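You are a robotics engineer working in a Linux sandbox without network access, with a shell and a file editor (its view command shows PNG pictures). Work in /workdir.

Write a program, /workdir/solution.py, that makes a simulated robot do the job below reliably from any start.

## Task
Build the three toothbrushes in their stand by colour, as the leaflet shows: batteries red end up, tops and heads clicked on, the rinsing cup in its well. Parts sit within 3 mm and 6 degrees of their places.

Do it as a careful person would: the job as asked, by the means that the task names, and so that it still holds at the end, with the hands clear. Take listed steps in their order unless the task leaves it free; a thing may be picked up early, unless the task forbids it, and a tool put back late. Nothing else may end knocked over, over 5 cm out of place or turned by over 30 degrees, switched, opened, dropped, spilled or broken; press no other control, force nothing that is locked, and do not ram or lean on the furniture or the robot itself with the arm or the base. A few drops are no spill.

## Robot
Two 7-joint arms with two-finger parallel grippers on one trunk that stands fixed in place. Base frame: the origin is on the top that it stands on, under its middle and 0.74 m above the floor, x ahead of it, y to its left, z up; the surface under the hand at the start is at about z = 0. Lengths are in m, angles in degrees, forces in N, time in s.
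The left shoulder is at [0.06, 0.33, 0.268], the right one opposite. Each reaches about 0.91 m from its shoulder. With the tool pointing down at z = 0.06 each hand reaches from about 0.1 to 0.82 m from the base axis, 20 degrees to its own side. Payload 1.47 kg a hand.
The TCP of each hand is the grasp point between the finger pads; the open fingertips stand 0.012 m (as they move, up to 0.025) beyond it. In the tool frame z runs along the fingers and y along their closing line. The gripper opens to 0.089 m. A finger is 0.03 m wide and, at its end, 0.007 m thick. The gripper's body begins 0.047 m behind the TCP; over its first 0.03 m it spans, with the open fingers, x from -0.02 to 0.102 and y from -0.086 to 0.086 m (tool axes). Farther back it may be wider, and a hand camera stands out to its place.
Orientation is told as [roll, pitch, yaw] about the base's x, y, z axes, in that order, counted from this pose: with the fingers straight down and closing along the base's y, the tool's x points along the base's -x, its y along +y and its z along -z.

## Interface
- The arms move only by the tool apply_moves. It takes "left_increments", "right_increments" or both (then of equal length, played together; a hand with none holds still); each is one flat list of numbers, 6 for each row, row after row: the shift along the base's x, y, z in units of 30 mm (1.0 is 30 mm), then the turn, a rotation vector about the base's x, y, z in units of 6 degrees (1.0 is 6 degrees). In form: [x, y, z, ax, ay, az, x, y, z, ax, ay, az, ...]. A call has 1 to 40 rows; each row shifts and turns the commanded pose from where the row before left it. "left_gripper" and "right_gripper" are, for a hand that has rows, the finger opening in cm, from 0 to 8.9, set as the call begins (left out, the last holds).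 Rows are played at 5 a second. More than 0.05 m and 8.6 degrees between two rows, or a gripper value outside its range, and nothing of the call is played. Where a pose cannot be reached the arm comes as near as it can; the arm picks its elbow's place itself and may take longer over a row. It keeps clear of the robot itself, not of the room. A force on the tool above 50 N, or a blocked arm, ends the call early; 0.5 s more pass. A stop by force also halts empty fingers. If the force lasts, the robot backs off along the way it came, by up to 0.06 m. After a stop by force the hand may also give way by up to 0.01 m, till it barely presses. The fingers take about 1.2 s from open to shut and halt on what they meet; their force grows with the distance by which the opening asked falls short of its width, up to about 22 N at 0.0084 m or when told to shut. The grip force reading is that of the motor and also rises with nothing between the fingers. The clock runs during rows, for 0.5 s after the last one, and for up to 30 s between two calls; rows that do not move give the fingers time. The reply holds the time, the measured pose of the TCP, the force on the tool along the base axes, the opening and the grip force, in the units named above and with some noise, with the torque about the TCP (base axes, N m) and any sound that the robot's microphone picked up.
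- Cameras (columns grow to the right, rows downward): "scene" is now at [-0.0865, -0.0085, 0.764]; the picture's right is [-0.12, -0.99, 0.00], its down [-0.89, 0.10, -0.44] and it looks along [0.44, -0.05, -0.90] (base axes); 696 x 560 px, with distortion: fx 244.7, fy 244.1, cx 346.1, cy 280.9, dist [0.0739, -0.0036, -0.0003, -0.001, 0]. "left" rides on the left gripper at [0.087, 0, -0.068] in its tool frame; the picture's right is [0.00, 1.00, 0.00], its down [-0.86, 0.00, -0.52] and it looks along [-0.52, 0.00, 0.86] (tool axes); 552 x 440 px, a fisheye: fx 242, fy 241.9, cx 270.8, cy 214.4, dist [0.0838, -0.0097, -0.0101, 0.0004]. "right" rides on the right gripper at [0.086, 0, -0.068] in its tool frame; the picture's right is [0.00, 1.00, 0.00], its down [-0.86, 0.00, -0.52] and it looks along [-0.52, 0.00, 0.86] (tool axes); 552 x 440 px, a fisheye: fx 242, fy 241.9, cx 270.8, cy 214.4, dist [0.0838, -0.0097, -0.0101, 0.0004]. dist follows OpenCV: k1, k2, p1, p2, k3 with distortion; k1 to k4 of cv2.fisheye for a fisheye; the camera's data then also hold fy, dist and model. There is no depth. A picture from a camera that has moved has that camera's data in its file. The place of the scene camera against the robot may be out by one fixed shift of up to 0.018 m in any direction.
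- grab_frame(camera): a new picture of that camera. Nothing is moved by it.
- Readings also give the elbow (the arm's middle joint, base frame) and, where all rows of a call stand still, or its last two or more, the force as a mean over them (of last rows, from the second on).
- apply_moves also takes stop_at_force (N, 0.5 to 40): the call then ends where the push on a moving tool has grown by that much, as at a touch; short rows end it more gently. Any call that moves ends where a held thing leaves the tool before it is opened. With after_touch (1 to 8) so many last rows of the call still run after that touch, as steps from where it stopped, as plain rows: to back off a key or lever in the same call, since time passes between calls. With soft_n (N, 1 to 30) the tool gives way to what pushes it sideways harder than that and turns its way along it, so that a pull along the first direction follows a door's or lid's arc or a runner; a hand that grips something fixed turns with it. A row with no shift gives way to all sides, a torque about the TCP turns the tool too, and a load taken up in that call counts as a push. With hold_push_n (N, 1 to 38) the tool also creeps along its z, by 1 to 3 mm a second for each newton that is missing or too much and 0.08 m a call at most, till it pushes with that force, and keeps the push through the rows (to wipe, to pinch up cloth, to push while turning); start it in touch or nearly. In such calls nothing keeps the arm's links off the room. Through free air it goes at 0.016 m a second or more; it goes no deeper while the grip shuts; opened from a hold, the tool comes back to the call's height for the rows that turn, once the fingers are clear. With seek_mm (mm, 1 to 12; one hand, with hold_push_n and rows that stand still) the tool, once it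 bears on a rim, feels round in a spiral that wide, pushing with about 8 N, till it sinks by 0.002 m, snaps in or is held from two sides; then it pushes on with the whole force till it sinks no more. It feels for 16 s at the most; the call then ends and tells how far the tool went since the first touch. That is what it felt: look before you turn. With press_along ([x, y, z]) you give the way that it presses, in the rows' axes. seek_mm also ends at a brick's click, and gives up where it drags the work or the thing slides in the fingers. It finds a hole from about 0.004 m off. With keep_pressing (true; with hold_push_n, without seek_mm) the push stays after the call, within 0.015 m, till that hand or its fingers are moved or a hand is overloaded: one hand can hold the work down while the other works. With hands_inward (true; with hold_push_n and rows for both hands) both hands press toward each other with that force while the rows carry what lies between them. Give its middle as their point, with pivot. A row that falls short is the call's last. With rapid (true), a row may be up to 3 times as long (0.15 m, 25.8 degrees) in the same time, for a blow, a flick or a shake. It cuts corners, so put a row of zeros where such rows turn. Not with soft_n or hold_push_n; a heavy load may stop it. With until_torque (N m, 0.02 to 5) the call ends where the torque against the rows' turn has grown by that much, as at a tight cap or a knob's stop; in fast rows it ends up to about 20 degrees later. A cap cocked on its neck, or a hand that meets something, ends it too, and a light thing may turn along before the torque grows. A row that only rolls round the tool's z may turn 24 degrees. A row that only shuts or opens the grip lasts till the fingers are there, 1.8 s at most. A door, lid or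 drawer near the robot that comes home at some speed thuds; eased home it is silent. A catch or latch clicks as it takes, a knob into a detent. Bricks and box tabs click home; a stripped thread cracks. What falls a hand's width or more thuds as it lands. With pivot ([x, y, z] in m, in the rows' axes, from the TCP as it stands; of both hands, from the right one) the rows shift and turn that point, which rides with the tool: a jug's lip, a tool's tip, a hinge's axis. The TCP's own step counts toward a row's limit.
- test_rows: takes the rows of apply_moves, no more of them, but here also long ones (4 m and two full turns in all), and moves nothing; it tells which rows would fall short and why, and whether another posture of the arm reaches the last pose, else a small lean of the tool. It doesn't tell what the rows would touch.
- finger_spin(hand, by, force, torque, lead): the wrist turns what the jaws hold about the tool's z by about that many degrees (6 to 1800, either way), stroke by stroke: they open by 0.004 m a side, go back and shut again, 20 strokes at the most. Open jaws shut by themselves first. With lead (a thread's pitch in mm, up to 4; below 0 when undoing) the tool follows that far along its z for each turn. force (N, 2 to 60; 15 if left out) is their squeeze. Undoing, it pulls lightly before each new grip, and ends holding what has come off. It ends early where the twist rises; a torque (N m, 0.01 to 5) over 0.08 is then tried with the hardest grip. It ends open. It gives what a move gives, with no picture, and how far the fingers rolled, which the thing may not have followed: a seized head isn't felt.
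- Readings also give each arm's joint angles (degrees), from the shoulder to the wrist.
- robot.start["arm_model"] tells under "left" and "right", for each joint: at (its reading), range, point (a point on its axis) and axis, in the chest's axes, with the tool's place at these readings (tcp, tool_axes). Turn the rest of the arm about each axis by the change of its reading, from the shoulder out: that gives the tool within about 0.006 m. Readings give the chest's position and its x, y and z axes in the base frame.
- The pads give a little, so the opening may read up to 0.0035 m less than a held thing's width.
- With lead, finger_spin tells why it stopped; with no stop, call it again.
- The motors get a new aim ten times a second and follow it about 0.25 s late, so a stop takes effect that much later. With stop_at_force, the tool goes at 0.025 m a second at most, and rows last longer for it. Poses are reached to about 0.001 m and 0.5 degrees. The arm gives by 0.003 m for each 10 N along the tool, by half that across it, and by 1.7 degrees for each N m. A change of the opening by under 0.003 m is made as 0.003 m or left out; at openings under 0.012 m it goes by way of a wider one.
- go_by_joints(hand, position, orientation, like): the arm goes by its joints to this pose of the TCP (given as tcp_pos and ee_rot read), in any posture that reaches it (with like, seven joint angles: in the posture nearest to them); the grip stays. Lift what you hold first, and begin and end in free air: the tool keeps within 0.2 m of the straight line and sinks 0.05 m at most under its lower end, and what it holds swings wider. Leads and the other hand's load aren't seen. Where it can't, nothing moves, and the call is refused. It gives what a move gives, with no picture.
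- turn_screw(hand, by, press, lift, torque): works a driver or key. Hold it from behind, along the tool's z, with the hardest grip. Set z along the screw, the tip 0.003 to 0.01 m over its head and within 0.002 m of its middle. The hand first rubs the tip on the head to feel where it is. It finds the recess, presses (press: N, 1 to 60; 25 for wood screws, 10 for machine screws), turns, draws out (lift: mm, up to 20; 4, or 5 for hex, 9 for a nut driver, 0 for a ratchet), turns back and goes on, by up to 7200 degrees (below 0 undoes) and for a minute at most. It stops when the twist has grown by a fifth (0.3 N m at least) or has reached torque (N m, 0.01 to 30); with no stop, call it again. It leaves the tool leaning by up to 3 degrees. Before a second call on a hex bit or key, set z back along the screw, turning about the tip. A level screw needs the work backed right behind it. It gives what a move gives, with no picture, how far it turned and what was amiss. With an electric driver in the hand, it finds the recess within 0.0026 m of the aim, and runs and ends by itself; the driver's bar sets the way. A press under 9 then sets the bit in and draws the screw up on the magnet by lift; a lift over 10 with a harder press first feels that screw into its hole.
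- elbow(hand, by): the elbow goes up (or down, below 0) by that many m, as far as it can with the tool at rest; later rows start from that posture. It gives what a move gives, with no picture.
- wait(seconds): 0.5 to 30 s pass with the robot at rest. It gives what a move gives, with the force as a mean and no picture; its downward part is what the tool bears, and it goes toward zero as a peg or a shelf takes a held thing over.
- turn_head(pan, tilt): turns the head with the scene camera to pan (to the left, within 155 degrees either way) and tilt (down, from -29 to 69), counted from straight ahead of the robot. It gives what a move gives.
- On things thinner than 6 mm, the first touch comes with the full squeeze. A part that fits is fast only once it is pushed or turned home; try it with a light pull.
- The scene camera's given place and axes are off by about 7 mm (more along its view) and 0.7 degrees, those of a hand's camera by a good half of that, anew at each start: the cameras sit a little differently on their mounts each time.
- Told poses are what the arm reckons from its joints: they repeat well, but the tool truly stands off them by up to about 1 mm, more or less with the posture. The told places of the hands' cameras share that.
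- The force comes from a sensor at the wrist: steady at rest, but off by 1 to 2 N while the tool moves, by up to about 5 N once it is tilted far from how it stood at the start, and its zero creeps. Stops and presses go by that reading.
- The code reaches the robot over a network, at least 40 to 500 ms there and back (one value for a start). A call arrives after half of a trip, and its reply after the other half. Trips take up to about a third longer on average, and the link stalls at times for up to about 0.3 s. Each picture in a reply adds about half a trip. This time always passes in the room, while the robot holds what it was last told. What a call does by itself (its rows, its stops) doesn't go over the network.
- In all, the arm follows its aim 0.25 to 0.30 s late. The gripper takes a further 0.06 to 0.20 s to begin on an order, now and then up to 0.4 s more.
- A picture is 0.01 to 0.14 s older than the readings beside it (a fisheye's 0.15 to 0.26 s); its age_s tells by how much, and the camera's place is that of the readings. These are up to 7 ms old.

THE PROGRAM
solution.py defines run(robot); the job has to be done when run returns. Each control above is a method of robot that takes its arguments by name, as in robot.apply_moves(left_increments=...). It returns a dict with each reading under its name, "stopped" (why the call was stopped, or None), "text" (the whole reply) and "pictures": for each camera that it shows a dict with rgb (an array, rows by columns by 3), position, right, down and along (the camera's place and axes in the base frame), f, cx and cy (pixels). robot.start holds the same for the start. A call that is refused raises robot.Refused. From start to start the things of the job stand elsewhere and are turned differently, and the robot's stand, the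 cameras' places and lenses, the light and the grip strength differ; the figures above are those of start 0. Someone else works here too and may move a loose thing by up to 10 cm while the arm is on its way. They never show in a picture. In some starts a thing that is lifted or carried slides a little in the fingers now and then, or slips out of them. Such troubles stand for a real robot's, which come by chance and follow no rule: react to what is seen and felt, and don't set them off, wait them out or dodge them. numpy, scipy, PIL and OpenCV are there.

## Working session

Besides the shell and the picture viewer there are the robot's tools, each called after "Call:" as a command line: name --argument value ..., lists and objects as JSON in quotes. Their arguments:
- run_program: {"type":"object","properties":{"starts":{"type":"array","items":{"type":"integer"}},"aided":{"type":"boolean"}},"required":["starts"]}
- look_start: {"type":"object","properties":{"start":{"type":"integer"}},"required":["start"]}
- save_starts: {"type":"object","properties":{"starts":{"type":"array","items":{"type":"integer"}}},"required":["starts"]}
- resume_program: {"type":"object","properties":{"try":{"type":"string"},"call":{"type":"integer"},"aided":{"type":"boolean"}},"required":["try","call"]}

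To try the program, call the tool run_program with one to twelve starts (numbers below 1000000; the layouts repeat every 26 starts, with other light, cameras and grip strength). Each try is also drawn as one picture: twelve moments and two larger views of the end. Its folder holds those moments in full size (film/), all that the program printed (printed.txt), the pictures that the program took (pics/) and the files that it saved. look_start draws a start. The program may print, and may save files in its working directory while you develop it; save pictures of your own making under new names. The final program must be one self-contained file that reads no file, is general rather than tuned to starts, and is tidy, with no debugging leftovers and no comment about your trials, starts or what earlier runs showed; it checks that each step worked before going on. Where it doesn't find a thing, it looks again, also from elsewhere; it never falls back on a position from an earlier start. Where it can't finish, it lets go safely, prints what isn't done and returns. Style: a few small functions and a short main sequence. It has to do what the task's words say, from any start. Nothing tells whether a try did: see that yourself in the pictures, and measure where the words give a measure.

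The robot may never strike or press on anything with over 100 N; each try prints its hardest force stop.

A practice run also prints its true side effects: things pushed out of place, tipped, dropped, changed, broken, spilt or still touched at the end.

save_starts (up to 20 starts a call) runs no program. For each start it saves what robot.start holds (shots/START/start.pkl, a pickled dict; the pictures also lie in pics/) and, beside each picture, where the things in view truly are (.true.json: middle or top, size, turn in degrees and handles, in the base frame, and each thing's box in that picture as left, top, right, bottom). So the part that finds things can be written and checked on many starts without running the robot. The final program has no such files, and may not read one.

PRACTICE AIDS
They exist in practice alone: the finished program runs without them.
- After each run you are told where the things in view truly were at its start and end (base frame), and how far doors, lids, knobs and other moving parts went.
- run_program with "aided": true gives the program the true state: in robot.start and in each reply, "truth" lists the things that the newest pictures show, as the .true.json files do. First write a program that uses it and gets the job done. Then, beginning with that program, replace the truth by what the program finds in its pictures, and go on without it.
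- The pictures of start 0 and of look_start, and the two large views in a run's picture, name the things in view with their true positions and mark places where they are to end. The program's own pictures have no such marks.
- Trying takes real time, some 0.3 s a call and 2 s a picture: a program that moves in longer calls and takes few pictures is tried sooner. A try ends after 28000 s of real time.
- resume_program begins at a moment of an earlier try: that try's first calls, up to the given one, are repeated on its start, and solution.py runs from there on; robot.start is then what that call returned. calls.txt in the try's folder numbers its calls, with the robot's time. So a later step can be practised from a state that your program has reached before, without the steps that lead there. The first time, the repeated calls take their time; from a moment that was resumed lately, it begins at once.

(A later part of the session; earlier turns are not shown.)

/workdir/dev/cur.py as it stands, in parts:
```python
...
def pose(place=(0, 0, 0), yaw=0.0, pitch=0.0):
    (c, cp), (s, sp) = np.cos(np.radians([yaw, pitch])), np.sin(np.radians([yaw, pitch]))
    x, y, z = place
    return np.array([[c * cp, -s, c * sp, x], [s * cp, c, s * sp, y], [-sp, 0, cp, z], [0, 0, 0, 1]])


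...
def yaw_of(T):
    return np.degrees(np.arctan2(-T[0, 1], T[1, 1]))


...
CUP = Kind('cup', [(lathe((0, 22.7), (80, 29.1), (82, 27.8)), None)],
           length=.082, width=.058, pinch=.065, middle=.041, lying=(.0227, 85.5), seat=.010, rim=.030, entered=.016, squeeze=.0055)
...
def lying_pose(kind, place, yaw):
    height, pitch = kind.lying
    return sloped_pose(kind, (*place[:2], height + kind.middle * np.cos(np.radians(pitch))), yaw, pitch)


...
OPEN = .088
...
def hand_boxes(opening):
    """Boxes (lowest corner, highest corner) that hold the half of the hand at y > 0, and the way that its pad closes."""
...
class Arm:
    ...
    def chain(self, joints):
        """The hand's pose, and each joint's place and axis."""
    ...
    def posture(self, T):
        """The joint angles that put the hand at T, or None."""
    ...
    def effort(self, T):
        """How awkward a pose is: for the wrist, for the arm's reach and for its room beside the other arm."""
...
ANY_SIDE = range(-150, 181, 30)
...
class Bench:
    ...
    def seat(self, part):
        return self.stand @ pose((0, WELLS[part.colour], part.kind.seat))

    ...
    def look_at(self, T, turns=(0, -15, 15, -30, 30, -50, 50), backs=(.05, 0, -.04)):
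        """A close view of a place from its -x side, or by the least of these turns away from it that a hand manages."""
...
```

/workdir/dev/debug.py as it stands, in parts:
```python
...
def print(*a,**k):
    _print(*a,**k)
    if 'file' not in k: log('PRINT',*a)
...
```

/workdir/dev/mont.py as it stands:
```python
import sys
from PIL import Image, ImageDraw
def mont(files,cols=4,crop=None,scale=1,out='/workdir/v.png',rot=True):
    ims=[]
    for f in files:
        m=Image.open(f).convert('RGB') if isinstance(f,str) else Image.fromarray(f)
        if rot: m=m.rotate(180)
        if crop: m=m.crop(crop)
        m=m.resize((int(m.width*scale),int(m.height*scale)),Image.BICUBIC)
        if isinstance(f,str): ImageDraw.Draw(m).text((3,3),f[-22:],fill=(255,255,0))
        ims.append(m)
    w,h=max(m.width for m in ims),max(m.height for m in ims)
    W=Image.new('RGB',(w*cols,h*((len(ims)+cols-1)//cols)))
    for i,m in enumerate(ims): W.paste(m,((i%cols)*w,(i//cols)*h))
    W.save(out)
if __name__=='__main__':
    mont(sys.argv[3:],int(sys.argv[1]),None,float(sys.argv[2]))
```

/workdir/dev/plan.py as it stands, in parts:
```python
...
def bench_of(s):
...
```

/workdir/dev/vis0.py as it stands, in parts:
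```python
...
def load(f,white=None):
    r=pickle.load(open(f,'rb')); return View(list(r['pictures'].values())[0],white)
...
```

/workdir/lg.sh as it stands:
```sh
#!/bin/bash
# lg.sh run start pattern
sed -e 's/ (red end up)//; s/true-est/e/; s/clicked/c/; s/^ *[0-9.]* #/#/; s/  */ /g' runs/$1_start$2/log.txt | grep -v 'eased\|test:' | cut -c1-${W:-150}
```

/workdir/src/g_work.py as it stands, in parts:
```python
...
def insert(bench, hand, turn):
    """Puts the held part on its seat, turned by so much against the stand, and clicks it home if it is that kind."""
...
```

```bash
cd /workdir && W=230 ./lg.sh 050 2017 | awk '/DROP yellow/{f=1} f' | head -32; echo; W=200 ./lg.sh 050 2011 | awk '/DROP blue grip/{f=1} f' | grep -v "stand \|seated\|held\|lowered" | head -50
```

```text
#1015 DROP yellow cup 0.85 (281.5 197.0 237.6)
#1017 PRINT the yellow cup slipped out of the fingers; looking again
#1046 fallen yellow cup 0.27 taken False (163.4 -224.7 34.7) (-151.2 111.7) e (6.0 7.1 7.5) tilt 88
#1046 found yellow cup (177.7 -228.5 22.7) (-169.5 85.5) e (-1.5 -0.0 1.1) tilt 88
#1053 stand 0.92 (0.1 0.1) -0.1
#1053 seated yellow cup 0.00 0.00 (255.1 238.3 10.0) e (-119.1 -474.3 -24.0) tilt 88
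#1056 txt: the right forearm leant on something, up to 132 N | stopped (right hand): the arm was blocked (forearm on something outside); the commanded pose is now the measured one
#1056 PRINT the right arm was stopped on its way; looking again
#1085 fallen yellow cup 0.24 taken False (90.4 -257.8 5.4) (27.5 67.8) e (12.0 4.3 6.1) tilt 88
#1085 found yellow cup (177.8 -228.7 22.7) (-169.8 85.5) e (-1.6 -0.0 1.1) tilt 88
#1092 stand 0.92 (-0.2 0.1) -0.0
#1092 seated yellow cup 0.00 0.00 (254.7 238.3 10.0) e (-118.7 -474.3 -24.0) tilt 88
#1095 txt: the right forearm leant on something, up to 131 N | stopped (right hand): the arm was blocked (forearm on something outside); the commanded pose is now the measured one
#1095 PRINT the right arm was stopped on its way; looking again
#1096 txt: the right forearm leant on something, up to 11 N
#1124 fallen yellow cup 0.21 taken False (112.9 -260.3 -11.6) (46.5 42.5) e (4.0 4.2 8.4) tilt 88
#1124 found yellow cup (177.9 -228.7 22.7) (-169.9 85.5) e (-1.6 -0.1 1.1) tilt 88
#1131 stand 0.93 (0.0 -0.3) 0.1
#1131 seated yellow cup 0.00 0.00 (254.8 237.9 10.0) e (-118.8 -473.9 -24.0) tilt 88
#1134 txt: the right forearm leant on something, up to 144 N | stopped (right hand): the arm was blocked (forearm on something outside); the commanded pose is now the measured one
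#1134 PRINT the right arm was stopped on its way; looking again
#1135 txt: the right forearm leant on something, up to 5 N
#1163 fallen yellow cup 0.24 taken False (103.1 -253.2 5.1) (29.4 60.0) e (1.9 -0.3 1.4) tilt 88
#1163 found yellow cup (177.9 -228.5 22.7) (-169.7 85.5) e (-1.7 -0.2 1.1) tilt 88
#1170 stand 0.91 (0.0 0.0) -0.0
#1170 seated yellow cup 0.00 0.00 (254.9 238.3 10.0) e (-118.9 -474.3 -24.0) tilt 88
#1173 txt: the right forearm leant on something, up to 169 N | stopped (right hand): the arm was blocked (forearm on something outside); the commanded pose is now the measured one
#1173 PRINT the right arm was stopped on its way; looking again
#1174 txt: the right forearm leant on something, up to 7 N
#1202 fallen yellow cup 0.80 taken False (178.0 -228.2 24.0) (-169.4 86.9) e (-1.7 -0.3 0.8) tilt 88
#1202 found yellow cup (178.0 -228.6 22.7) (-169.8 85.5) e (-1.7 -0.2 1.1) tilt 88
#1209 stand 0.92 (0.0 0.1) -0.0

#88 DROP blue grip 0.0 (530.8 315.6 69.5)
#90 PRINT the blue grip slipped out of the fingers; looking again
#119 fallen blue grip 0.46 taken True (632.5 316.8 -13.8) (-172.6 53.6) e (-31.0 -69.0 6.8) tilt 90
#142 fallen blue grip 0.22 taken False (566.0 250.8 40.2) (72.3 103.3) e (-4.9 -41.1 -16.7) tilt 90
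#142 found blue grip (632.5 316.8 -13.8) (-172.6 53.6) e (-31.0 -69.0 6.8) tilt 90
#142 PRINT no hand can get at the blue grip; looking again
#168 fallen blue grip 0.46 taken True (629.0 317.6 -11.8) (-167.7 52.2) e (-28.4 -67.3 4.2) tilt 90
#191 fallen blue grip 0.24 taken False (563.4 275.5 54.1) (53.1 130.1) e (-8.3 -54.1 -15.3) tilt 90
#191 found blue grip (629.0 317.6 -11.8) (-167.7 52.2) e (-28.4 -67.3 4.2) tilt 90
#191 PRINT no hand can get at the blue grip; looking again
#192 PLAN pink grip left cost 1.5 from (20.9 33.1 6.4) tw -0 p -20 to (25.0 -6.7 7.4) tw 29 p -20
#197 relocated pink grip 0.86 (204.6 330.6 0.0) e (1.4 -0.6 0.0) tilt 0
#201 WEIGHT pink grip o 29.9 w 0.40
#218 PLAN green grip left cost 0.0 from (40.1 32.3 6.5) tw -59 p -0 to (26.3 -0.8 7.5) tw -61 p -0
#223 relocated green grip 0.71 (401.9 322.1 0.0) e (0.1 -0.1 0.0) tilt 0
#227 WEIGHT green grip o 29.7 w 0.60
#270 fallen blue grip 0.08 taken False (179.2 -119.5 41.0) (-6.3 98.5) e (356.5 367.5 -20.5) tilt 90
#305 fallen blue grip 0.26 taken False (584.5 312.4 26.6) (-111.8 77.7) e (0.9 -34.9 -19.5) tilt 90
#314 PRINT the blue grip is nowhere to be seen; looking again
#340 fallen blue grip 0.48 taken True (630.2 313.2 -8.3) (-172.3 55.0) e (-28.2 -65.2 2.0) tilt 90
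#363 fallen blue grip 0.18 taken False (565.7 283.8 60.7) (35.7 137.2) e (-14.1 -54.5 -18.5) tilt 90
#363 found blue grip (630.2 313.2 -8.3) (-172.3 55.0) e (-28.2 -65.2 2.0) tilt 90
#364 PLAN blue grip left cost 19.6 from (60.4 31.5 2.0) tw -90 p 20 to (59.5 40.2 2.3) tw -44 p 20
#370 relocated blue grip 0.37 (634.5 298.6 -8.3) e (-33.5 -63.7 2.0) tilt 90
#370 PRINT the blue grip is not where it was; looking again
#400 fallen blue grip 0.50 taken True (639.2 299.8 -8.8) (165.8 63.0) e (-35.3 -63.9 7.0) tilt 90
#423 fallen blue grip 0.20 taken False (593.2 319.1 10.1) (-107.2 44.6) e (-13.5 -50.3 -21.5) tilt 90
#423 found blue grip (639.2 299.8 -8.8) (165.8 63.0) e (-35.3 -63.9 7.0) tilt 90
#423 PRINT no hand can get at the blue grip; looking again
#449 fallen blue grip 0.05 taken False (268.2 -161.5 39.1) (129.8 94.3) e (327.4 377.1 -21.4) tilt 90
#484 fallen blue grip 0.24 taken False (613.6 307.8 8.0) (-153.4 51.3) e (-15.7 -50.9 -16.1) tilt 90
#493 PRINT the blue grip is nowhere to be seen; looking again
#519 fallen blue grip 0.52 taken True (571.2 303.7 34.3) (7.7 124.6) e (-29.4 -63.7 1.7) tilt 90
#542 fallen blue grip 0.18 taken False (566.6 286.0 57.6) (28.2 135.9) e (-17.2 -54.2 -16.0) tilt 90
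#542 found blue grip (571.2 303.7 34.3) (7.7 124.6) e (-29.4 -63.7 1.7) tilt 90
#543 PLAN blue grip left cost 19.3 from (60.5 31.4 2.0) tw -90 p 20 to (47.6 36.4 2.3) tw -42 p 20
#549 relocated blue grip 0.29 (577.6 318.0 34.3) e (-34.0 -63.1 1.7) tilt 90
#549 PRINT the blue grip is not where it was; looking again
#579 fallen blue grip 0.49 taken True (635.3 320.2 -18.2) (-170.5 52.5) e (-34.4 -71.3 10.7) tilt 90
#602 fallen blue grip 0.36 taken True (580.6 311.8 33.9) (5.7 147.8) e (-28.2 -69.8 12.4) tilt 90
#602 PRINT no hand can get at the blue grip; looking again
#602 PRINT giving up: the blue grip cannot be built in
#602 PRINT not done: blue grip, blue battery, pink battery (red end up), green battery (red end up), blue top, pink top, green top, blue head, pink head, green head, yellow cup
#602 cpu 184
```

```bash
cd /workdir && ls runs/050_start2011/pics | grep png | sort -n | sed -n 18,50p | tr '\n' ' '; python3 - <<'EOF'
import sys,glob; sys.path.insert(0,'dev')
from mont import mont
a=sorted(glob.glob('runs/050_start2017/film/*'))[-3:]; b=sorted(glob.glob('runs/050_start2011/film/*'))[-1:]
mont(a+b,2,None,1,rot=False)
EOF
```

```text
086_left.png 091_left.png 102_left.png 117_left.png 120_left.png 124_left.png 127_left.png 132_right.png 135_right.png 138_right.png 142_right.png 150_right.png 159_left.png 167_left.png 173_left.png 176_left.png 179_left.png 183_left.png 187_right.png 190_right.png 194_right.png 197_right.png 205_right.png 214_left.png 221_left.png 230_left.png 240_left.png 248_left.png 259_left.png 269_left.png 277_left.png 285_left.png 288_left.png 
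```

View /workdir/v.png

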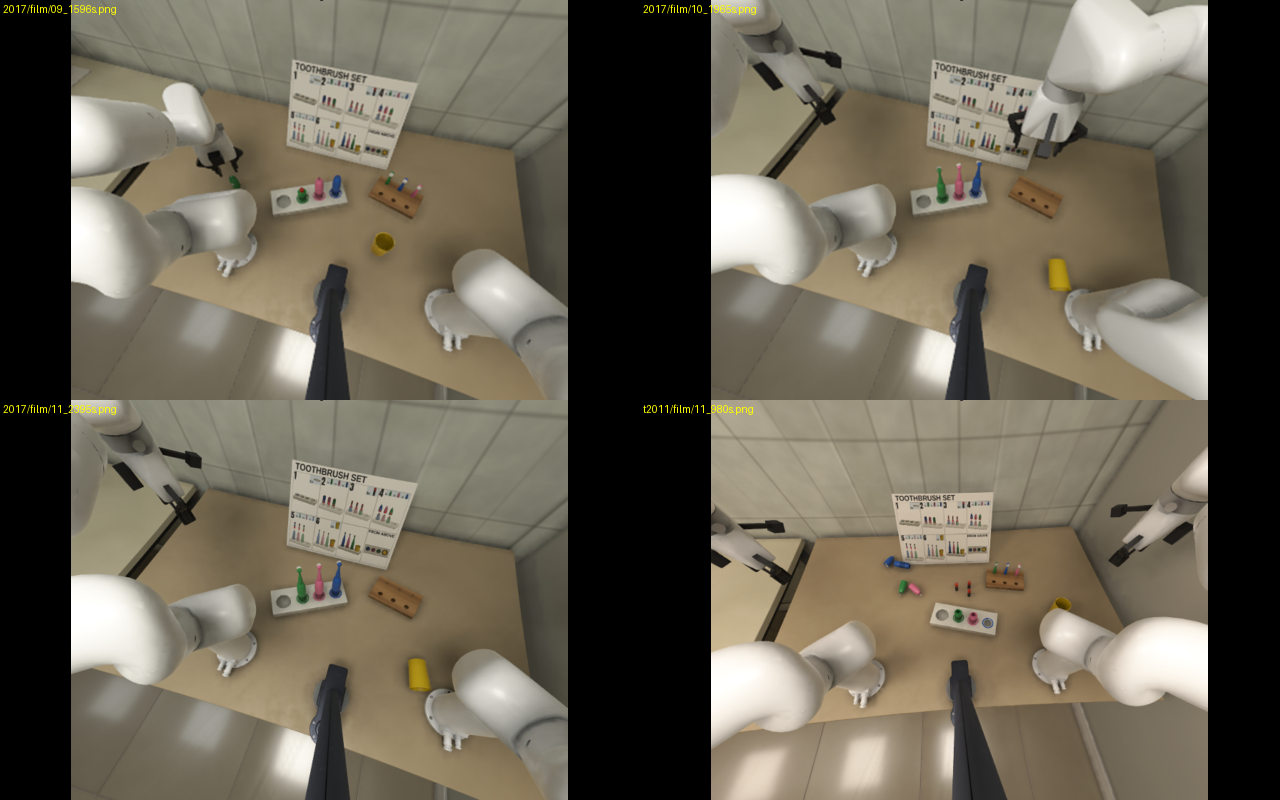

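```bash
cd /workdir && ls shots | head -40 | tr '\n' ' '; sed -n 1050,1060p runs/050_start2017/calls.txt; cat dev/plan.py | head -40; cat dev/room.py | head -40; grep -h "leant" runs/0[2-5]*/log.txt | cut -c1-140 | sed 's/^ *[0-9.]* #[0-9]* *//' | sort | uniq -c | sort -rn | head -20; grep -l leant runs/0[2-5]*/log.txt
```

```text
0 1 10 11 12 13 14 15 16 17 18 19 2 20 21 22 23 24 25 3 4 5 6 7 8 9 1050 1922.7 s wait
1051 1922.8 s grab_frame
1052 1923.9 s apply_moves
1053 1926.8 s go_by_joints
1054 1927.1 s test_rows
1055 1930.0 s go_by_joints
1056 1933.5 s go_by_joints
1057 1935.0 s apply_moves
1058 1937.6 s go_by_joints
1059 1940.2 s go_by_joints
1060 1942.9 s go_by_joints
from off import *
import off
off.DEBUG_seen=off.DEBUG_foot=lambda *a:None
from lay import truth
class Rb:
    Refused=KeyError
    def __init__(s,n): s.start=pickle.load(open(f'/workdir/shots/{n}/start.pkl','rb'))
    def test_rows(s,**k): return {'text':'every row is in reach'}
def bench_of(s):
    T=truth(s); b=Bench(Rb(s)); b.stand=true_stand(T)
    g=lambda n:[t for t in T if n in t['name']]
    t=(g('block') or [dict(centre=[.5,-.4],yaw=-90)])[0]; b.block=pose((*t['centre'][:2],0),t['yaw']+90)
    t=g('leaflet')[0]; b.leaflet=pose((*t['centre'][:2],0),t['yaw']+90)@pose((-.068,0,0))
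    bats=g('battery')
    for p in b.parts:
        L=bats if p.kind is BATTERY else [t for t in g(NAME[p.kind.name]) if p.kind is CUP or p.colour in t['name']]
        if not L: continue
        t=L.pop(0); c=np.array(t['centre'])
        p.pose=pose((*c[:2],PEG*(p.kind is HEAD)),t['yaw']+90) if t['tilt']<20 else lying_pose(p.kind,c-.008*pose(yaw=t['yaw'])[:3,0],t['yaw'])
    for h in b.hands: h.pose=h.rest; h.joints=h.arm.posture(h.rest); h.opening=OPEN
    return b
OUT=[]
def DEBUG_plan(part,cost,hand,hold,T):
    a,e=part.pose@inv(hold),T@inv(hold); w=B.way(hand,raised(a,HOVER),raised(e,.04),boxes_of(part.kind.width,part,hold))
    ob=B.obstacles(part); worst=max(crowding(x,boxes_of(part.kind.width,part,hold),ob) for x in w) if w else -1
    OUT.append((cost,worst,f'{part.colour[0]}-{part.kind.name} {hand.side[0]} c{cost:.1f} w{worst:.1f} p{pitch_of(a):.0f}>{pitch_of(e):.0f}'+(' table' if T[2,3]<.009 or not upright(T) else '')))
off.DEBUG_plan=DEBUG_plan
def pu(bench,hand,part,hold): global CUR; CUR=part; part.handled=True
def sd(bench,hand,T): CUR.pose=T
off.pick_up=pu; off.set_down=sd; off.insert=lambda *a:None; off.turn_to_front=lambda *a:None
Bench.shows_seated=lambda *a:True; Bench.face_top=Bench.face_head=lambda *a:1; Hand.look=lambda s:None; Bench.park=lambda *a:None; Bench.make_room=lambda *a:print("  room")
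if __name__=='__main__':
  for s in map(int,sys.argv[1:]):
    B=bench_of(s); OUT.clear(); t=time.time()
    for p in B.parts:
        if p.pose is None: print(s,'missing',p); p.built=True; p.pose=B.seat(p); continue
        try: place(B,p)
        except Setback as e: print(s,'FAIL',e); p.built=True
    print(s,len(OUT),f'{time.time()-t:.0f}s',' | '.join(o[2] for o in OUT if o[0]>4.5 or o[1]>1 or o[1]<0 or 'table' in o[2] and 'top' not in o[2]),flush=True)
import pickle,numpy as np,cv2,sys
sys.path[:0]=['/workdir','/workdir/dev']
from lay import truth
from mont import mont
def proj(p,P):
    A=np.array([p['right'],p['down'],p['along']]); X=(P-p['position'])@A.T
    x=X[...,:2]/X[...,2:]; r2=(x**2).sum(-1,keepdims=True); k=p['dist']
    return x*(1+k[0]*r2+k[1]*r2**2)*[p['f'],p['fy']]+[p['cx'],p['cy']]
ims=[]
for s in (0,5,9,17):
    p=pickle.load(open(f'shots/{s}/start.pkl','rb'))['pictures']['scene']
    for z in (0,-.74):
        xs=np.arange(1.0,-.4,-.005); ys=np.arange(1.1,-1.1,-.005)
        P=np.stack(np.broadcast_arrays(xs[:,None],ys[None],z),-1)
        im=cv2.remap(p['rgb'],proj(p,P).astype(np.float32),None,cv2.INTER_LINEAR)
        for x in np.arange(-.4,1.01,.1):
            for y in np.arange(-1.1,1.11,.1):
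                cv2.circle(im,(int(round((1.1-y)/.005)),int(round((1-x)/.005))),2 if abs(x*2-round(x*2))<.01 and abs(y*2-round(y*2))<.01 else 1,(255,0,0),-1)
        ims.append(im)
mont(ims,4,rot=False)
for s in range(26):
    T=truth(s); b=[t for t in T if 'block' in t['name']][0]
    print(s,b['yaw'],[t['yaw']-b['yaw'] for t in T if 'head' in t['name']],end=' | ')
      1 txt: the right upper arm leant on something, up to 5 N
      1 txt: the right forearm leant on something, up to 7 N
      1 txt: the right forearm leant on something, up to 5 N
      1 txt: the right forearm leant on something, up to 197 N | stopped (right hand): the arm was blocked (forearm on something out
      1 txt: the right forearm leant on something, up to 179 N | stopped (right hand): the arm was blocked (forearm on something out
      1 txt: the right forearm leant on something, up to 169 N | stopped (right hand): the arm was blocked (forearm on something out
      1 txt: the right forearm leant on something, up to 166 N | stopped (right hand): the arm was blocked (forearm on something out
      1 txt: the right forearm leant on something, up to 150 N | stopped (right hand): the arm was blocked (forearm on something out
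      1 txt: the right forearm leant on something, up to 144 N | stopped (right hand): the arm was blocked (forearm on something out
      1 txt: the right forearm leant on something, up to 14 N
      1 txt: the right forearm leant on something, up to 132 N | stopped (right hand): the arm was blocked (forearm on something out
      1 txt: the right forearm leant on something, up to 131 N | stopped (right hand): the arm was blocked (forearm on something out
      1 txt: the right forearm leant on something, up to 11 N
runs/041_start1007/log.txt
runs/050_start2017/log.txt
```

```bash
cd /workdir/dev && cat off.py | head -30; cat > t50.py <<'EOF'
from plan import *
import off
np.set_printoptions(precision=3,suppress=True,linewidth=160)
B=bench_of(2017%26)
for p in B.parts[:-1]: p.built=True; p.pose=B.seat(p)
cup=B.parts[-1]; cup.pose=lying_pose(CUP,np.array([.136,-.236,0]),-169.5)
def travel(s,hand,T):
    way=s.way(hand,hand.pose,T,hand_boxes(OPEN))
    print(hand.side,'to',T[:3,3],round(yaw_of(T)),'effort',hand.arm.effort(T))
    a,b=hand.joints,hand.arm.posture(way[-1])
    for j in np.linspace(a,b,7):
        H,pl,ax=hand.arm.chain(j); print(np.round(j),'elbow',pl[3],'j5',pl[4],'wrist',pl[5],'tcp',H[:3,3])
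Bench.travel=travel
for side in (-90,90):
    B.look_at(pose((.136,-.236,0),-169.5+side),ANY_SIDE)
m=B.hands[1].arm
print(m.chain(np.zeros(7))[1]); print(m.chain(np.zeros(7))[2]); print(m.range)
EOF
python3 t50.py
```

```text
import sys,pickle,glob,time,json
sys.path[:0]=['/workdir','/workdir/dev']
import numpy as np,cv2
from mont import mont
np.set_printoptions(suppress=True,linewidth=220,precision=2)
import os
exec(''.join(open(f).read() for f in sorted(glob.glob('/workdir/src/*.py'))))
SETS={int(f.split('start')[1].split('/')[0]):f for f in glob.glob('/workdir/runs/01[01]_*/views.pkl')}
def dataset(s):
    o=pickle.load(open(SETS[s],'rb')); M={'left':np.eye(4),'right':np.eye(4)}
    V=[]
    for x in o:
        v=View(x['pic'],M[x['side']]); v.side=x['side']; v.tag=x['tag']; V.append(v)
    T={}
    for x in o:
        for t in x['truth']: T[(t['name'],tuple(t['centre']))]=t
    return V,list(T.values())
def u8(v): return np.clip(v.rgb*255,0,255).astype(np.uint8)
def classes(v):
    im=np.zeros(v.rgb.shape,np.uint8)+90
    for c,col in dict(white=(255,255,255),dark=(0,0,0),wood=(150,80,20),blue=(0,0,255),green=(0,200,0),pink=(255,100,200),red=(255,0,0),yellow=(255,255,0)).items(): im[v.mask(c)>0]=col
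    return im
def overlay(v,items,scale=3,pad=30):
    im=cv2.resize(u8(v),None,fx=scale,fy=scale,interpolation=cv2.INTER_CUBIC); U=[]
    for pieces,T in items:
        for P,N in outline(pieces,inv(v.frame)@T):
            if not len(P): continue
            uv=(v.project(P)+.5)*scale-.5; U.append(uv)
            for u in uv: cv2.circle(im,(int(round(u[0])),int(round(u[1]))),1,(255,255,255),-1)
    U=np.concatenate(U); a=np.maximum(U.min(0)-pad,0).astype(int); b=(U.max(0)+pad).astype(int)Traceback (most recent call last):
  File "/workdir/dev/t50.py", line 4, in <module>
    B=bench_of(2017%26)
  File "/workdir/dev/plan.py", line 10, in bench_of
    T=truth(s); b=Bench(Rb(s)); b.stand=true_stand(T)
  File "/workdir/lay.py", line 6, in truth
    for t in json.load(open(f'shots/{s}/pics/000_{c}.true.json'))['things']:
                       ~~~~^^^^^^^^^^^^^^^^^^^^^^^^^^^^^^^^^^^^^
FileNotFoundError: [Errno 2] No such file or directory: 'shots/15/pics/000_scene.true.json'
```

```bash
cd /workdir && python3 dev/t50.py
```

```text
right to [ 0.129 -0.197  0.16 ] 101 effort 7.268168082307194
[-35. -36.   0. 134.   0.  82. -65.] elbow [-0.047 -0.254  0.535] j5 [ 0.238 -0.456  0.567] wrist [ 0.238 -0.456  0.567] tcp [ 0.3  -0.5   0.32]
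[-19. -43.   0. 140.   0.  83. -31.] elbow [-0.094 -0.277  0.517] j5 [ 0.237 -0.391  0.551] wrist [ 0.237 -0.391  0.551] tcp [ 0.309 -0.416  0.304]
[ -3. -50.   0. 147.   0.  83.   4.] elbow [-0.131 -0.321  0.496] j5 [ 0.218 -0.337  0.532] wrist [ 0.218 -0.337  0.532] tcp [ 0.294 -0.341  0.285]
[ 14. -57.   0. 153.   0.  83.  38.] elbow [-0.151 -0.381  0.472] j5 [ 0.189 -0.299  0.51 ] wrist [ 0.189 -0.299  0.51 ] tcp [ 0.262 -0.281  0.263]
[ 30. -64.  -0. 160.   0.  84.  73.] elbow [-0.147 -0.45   0.445] j5 [ 0.155 -0.275  0.484] wrist [ 0.155 -0.275  0.484] tcp [ 0.22  -0.237  0.238]
[ 46. -71.  -0. 166.   0.  84. 108.] elbow [-0.118 -0.517  0.415] j5 [ 0.122 -0.265  0.457] wrist [ 0.122 -0.265  0.457] tcp [ 0.174 -0.21   0.21 ]
[ 63. -77.  -0. 173.   0.  84. 142.] elbow [-0.066 -0.574  0.383] j5 [ 0.094 -0.264  0.427] wrist [ 0.094 -0.264  0.427] tcp [ 0.129 -0.197  0.18 ]
right to [ 0.127 -0.187  0.16 ] -80 effort 6.182588893696797
[-35. -36.   0. 134.   0.  82. -65.] elbow [-0.047 -0.254  0.535] j5 [ 0.238 -0.456  0.567] wrist [ 0.238 -0.456  0.567] tcp [ 0.3  -0.5   0.32]
[-19. -43.   0. 140.   0.  82. -60.] elbow [-0.092 -0.279  0.519] j5 [ 0.24  -0.391  0.55 ] wrist [ 0.24  -0.391  0.55 ] tcp [ 0.312 -0.415  0.303]
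[ -2. -49.   0. 147.   0.  82. -55.] elbow [-0.127 -0.324  0.5  ] j5 [ 0.223 -0.335  0.531] wrist [ 0.223 -0.335  0.531] tcp [ 0.299 -0.338  0.284]
[ 15. -55.   0. 153.   0.  82. -50.] elbow [-0.144 -0.384  0.478] j5 [ 0.194 -0.295  0.508] wrist [ 0.194 -0.295  0.508] tcp [ 0.267 -0.275  0.261]
[ 32. -62.   0. 160.   0.  82. -45.] elbow [-0.139 -0.452  0.453] j5 [ 0.16  -0.269  0.483] wrist [ 0.16  -0.269  0.483] tcp [ 0.224 -0.229  0.236]
[ 48. -68.   0. 166.   0.  82. -40.] elbow [-0.108 -0.518  0.427] j5 [ 0.125 -0.257  0.456] wrist [ 0.125 -0.257  0.456] tcp [ 0.176 -0.2    0.209]
[ 65. -74.   0. 172.   0.  82. -36.] elbow [-0.053 -0.573  0.398] j5 [ 0.095 -0.256  0.427] wrist [ 0.095 -0.256  0.427] tcp [ 0.127 -0.187  0.18 ]
[[ 0.06  -0.33   0.268]
 [ 0.06  -0.33   0.268]
 [ 0.06  -0.33   0.561]
 [ 0.112 -0.33   0.561]
 [ 0.035 -0.33   0.904]
 [ 0.035 -0.33   0.904]
 [-0.041 -0.33   1.001]]
[[ 0.  0.  1.]
 [-0.  1.  0.]
 [-0. -0.  1.]
 [-0.  1. -0.]
 [ 0.  0.  1.]
 [-0.  1. -0.]
 [ 0.  0.  1.]]
[[-175. -116. -175.   -3. -175.  -95. -175.]
 [ 175.  118.  175.  181.  175.  178.  175.]]
```

```bash
cd /workdir && cat > solution.py <<'EOF'
import pickle
def run(robot):
    r=robot.start
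    print(r['text'][:1200])
    robot.turn_head(pan=-90,tilt=45)
    p=robot.grab_frame(camera='scene')
    pickle.dump(p['pictures']['scene'],open('scene.pkl','wb'))
    robot.turn_head(pan=-90,tilt=69)
    p=robot.grab_frame(camera='scene')
    pickle.dump(p['pictures']['scene'],open('scene2.pkl','wb'))
EOF
```

```text
(no output)
```

Call:
resume_program --try "050_start2017" --call 1056 --aided true

```text
start 2017: the program ran to its end; ended at 1938 s after 4 calls; force stops 0; side effects: none; picture: runs/051_start2017/film.png
truly, at the start (base frame, m): toothbrush stand middle [0.298, 0.16, 0.015], turned 117.0 degrees; rinsing cup middle [0.187, -0.115, 0.041], turned -82.0 degrees; blue brush grip middle [0.461, 0.307, 0.037], turned -172.0 degrees; battery middle [0.431, 0.236, 0.025], turned -32.0 degrees; pink brush grip middle [0.149, 0.474, 0.037], turned 108.0 degrees; battery middle [0.43, -0.303, 0.025], turned -74.0 degrees; green brush grip middle [0.448, 0.118, 0.037], turned 117.0 degrees; battery middle [0.199, -0.173, 0.025], turned -126.0 degrees; blue motor top middle [0.394, 0.466, 0.014], turned -144.0 degrees; blue brush head middle [0.423, -0.15, 0.054], turned -107.0 degrees; pink motor top middle [0.374, 0.346, 0.014], turned -164.0 degrees; pink brush head middle [0.408, -0.198, 0.054], turned -107.0 degrees; green motor top middle [0.275, 0.422, 0.014], turned -22.0 degrees; green brush head middle [0.437, -0.102, 0.054], turned -107.0 degrees; leaflet middle [0.609, 0.114, 0.133], turned -91.0 degrees; parts block middle [0.398, -0.143, 0.016], turned -107.0 degrees
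truly, at the end (base frame, m): toothbrush stand middle [0.298, 0.16, 0.015], turned 117.0 degrees; rinsing cup middle [0.136, -0.236, 0.027], turned 99.0 degrees; blue brush grip middle [0.338, 0.071, 0.047], turned -157.0 degrees; battery middle [0.284, 0.178, 0.071], turned -43.0 degrees; pink brush grip middle [0.311, 0.125, 0.047], turned -1.0 degrees; battery middle [0.337, 0.071, 0.071], turned -16.0 degrees; green brush grip middle [0.284, 0.178, 0.047], turned 100.0 degrees; battery middle [0.311, 0.125, 0.071], turned 143.0 degrees; blue motor top middle [0.338, 0.071, 0.113], turned 116.0 degrees; blue brush head middle [0.339, 0.072, 0.171], turned 117.0 degrees; pink motor top middle [0.311, 0.125, 0.113], turned 116.0 degrees; pink brush head middle [0.312, 0.126, 0.171], turned 117.0 degrees; green motor top middle [0.284, 0.178, 0.113], turned 115.0 degrees; green brush head middle [0.285, 0.179, 0.171], turned 117.0 degrees; parts block middle [0.397, -0.142, 0.016], turned -107.0 degrees
t: 1933.5
left_tcp_pos: [0.3003, 0.5, 0.3202]
left_ee_rot: [-0.1, 0.1, 150.0]
left_wrist_force: [0.5, 0.5, -0.8]
left_torque: [-0.07, 0.09, 0.02]
left_opening: 0.0876
left_gripper_force: 0.0
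left_joint angles: [-35.3, -36.4, 0.0, 134.0, 0.1, 82.3, -65.4]
left_elbow: [-0.0472, 0.254, 0.5349]
right_tcp_pos: [0.1612, -0.2035, 0.2018]
right_ee_rot: [-0.6, 0.6, 112.4]
right_wrist_force: [0.2, 0.3, 0.6]
right_torque: [-0.02, 0.04, 0.0]
right_opening: 0.088
right_gripper_force: 0.0
right_joint angles: [46.6, -72.7, 4.5, 168.3, 3.6, 84.0, 115.2]
right_elbow: [-0.1249, -0.519, 0.4049]
the right forearm leant on something, up to 132 N
chest position: [0.0001, -0.0002, 0.2681]
chest axes: [[1.0, -0.0001, 0.0], [0.0001, 1.0, 0.0], [0.0, 0.0, 1.0]]
head pan, tilt: [16.4, 62.2]
hardest press of base, trunk or arm so far: 132 N
stops so far: 1
stopped (right hand): the arm was blocked (forearm on something outside); the commanded pose is now the measured one
```

```bash
cd /workdir && python3 - <<'EOF'
import sys,pickle,glob; sys.path.insert(0,'dev')
from mont import mont
P=[pickle.load(open(f'runs/051_start2017/{n}.pkl','rb')) for n in('scene','scene2')]
for p in P: print({k:v for k,v in p.items() if k!='rgb'})
mont([p['rgb'] for p in P],2,None,1.1,rot=False)
EOF
```

```text
{'position': array([-0.1599, -0.0997,  0.7924]), 'right': array([-1.    , -0.0015,  0.    ]), 'down': array([-0.0011,  0.7082, -0.7061]), 'along': array([ 0.0011, -0.7061, -0.7082]), 'f': 316.9, 'cx': 346.1, 'cy': 280.9, 'fy': 316.2, 'dist': array([ 0.0739, -0.0036, -0.0003, -0.001 ,  0.    ]), 'model': 'radial', 'age_s': 0.11}
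{'position': array([-0.1599, -0.0655,  0.7579]), 'right': array([-1.    , -0.0015,  0.    ]), 'down': array([-0.0014,  0.9316, -0.3635]), 'along': array([ 5.000e-04, -3.635e-01, -9.316e-01]), 'f': 316.9, 'cx': 346.1, 'cy': 280.9, 'fy': 316.2, 'dist': array([ 0.0739, -0.0036, -0.0003, -0.001 ,  0.    ]), 'model': 'radial', 'age_s': 0.134}
```

View /workdir/v.png

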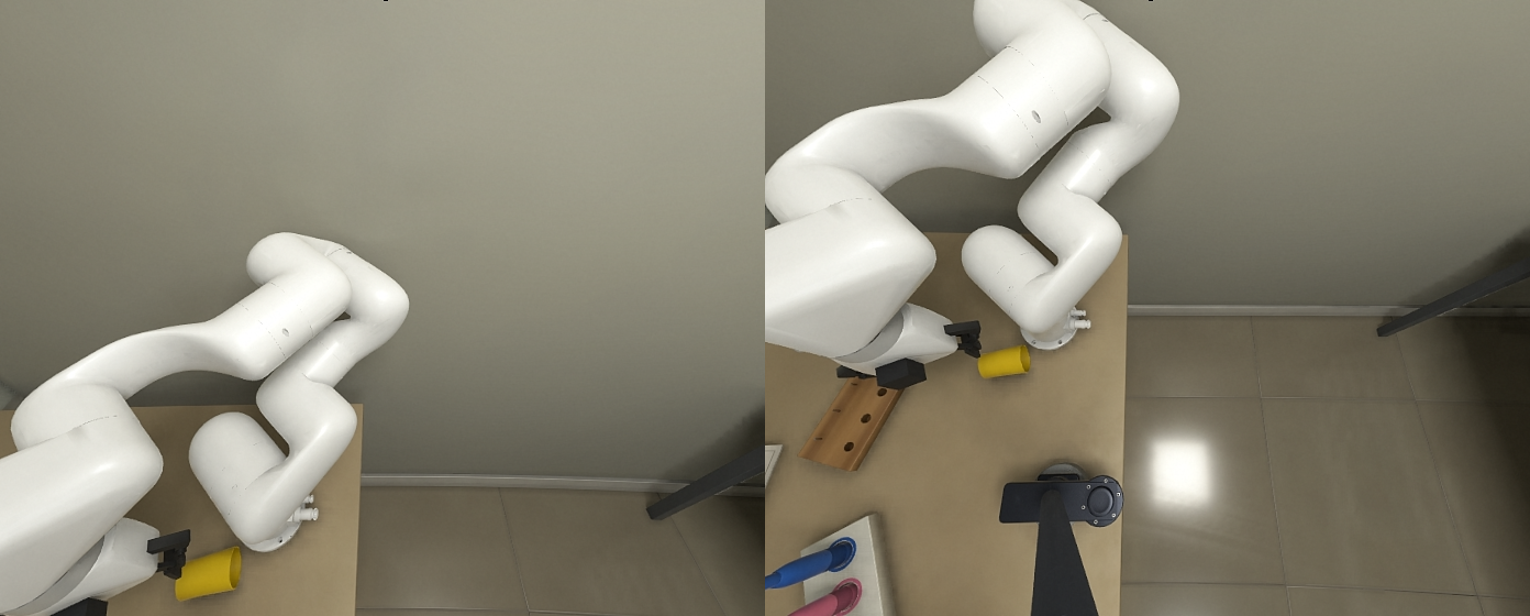

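```bash
cd /workdir && cat > dev/t51.py <<'EOF'
import pickle,numpy as np,cv2,sys
sys.path[:0]=['/workdir','/workdir/dev']
from mont import mont
def proj(p,P):
    A=np.array([p['right'],p['down'],p['along']]); X=(P-p['position'])@A.T
    x=X[...,:2]/X[...,2:]; r2=(x**2).sum(-1,keepdims=True); k=p['dist']
    return x*(1+k[0]*r2+k[1]*r2**2)*[p['f'],p['fy']]+[p['cx'],p['cy']]
ims=[]
for s in range(26):
    p=pickle.load(open(f'shots/{s}/start.pkl','rb'))['pictures']['scene']
    xs=np.arange(.9,-.15,-.006); ys=np.arange(.95,-.95,-.006)
    P=np.stack(np.broadcast_arrays(xs[:,None],ys[None],0),-1)
    im=cv2.remap(p['rgb'],proj(p,P).astype(np.float32),None,cv2.INTER_LINEAR)
    im=np.uint8(np.clip(im*(150/np.median(im[60:120,110:210,0])),0,255))
    for x,y,c in [(x,y,(255,0,0)) for x in np.arange(0,.81,.1) for y in (-.6,-.7,-.8,.6,.7,.8)]+[(x,y,(0,0,255)) for x in (.7,.8) for y in np.arange(-.5,.51,.25)]:
        cv2.circle(im,(int(round((.95-y)/.006)),int(round((.9-x)/.006))),1,c,-1)
    cv2.putText(im,str(s),(3,14),0,.5,(255,255,0),1)
    ims.append(im)
mont(ims,5,rot=False)
EOF
python3 dev/t51.py
```

```text
(no output)
```

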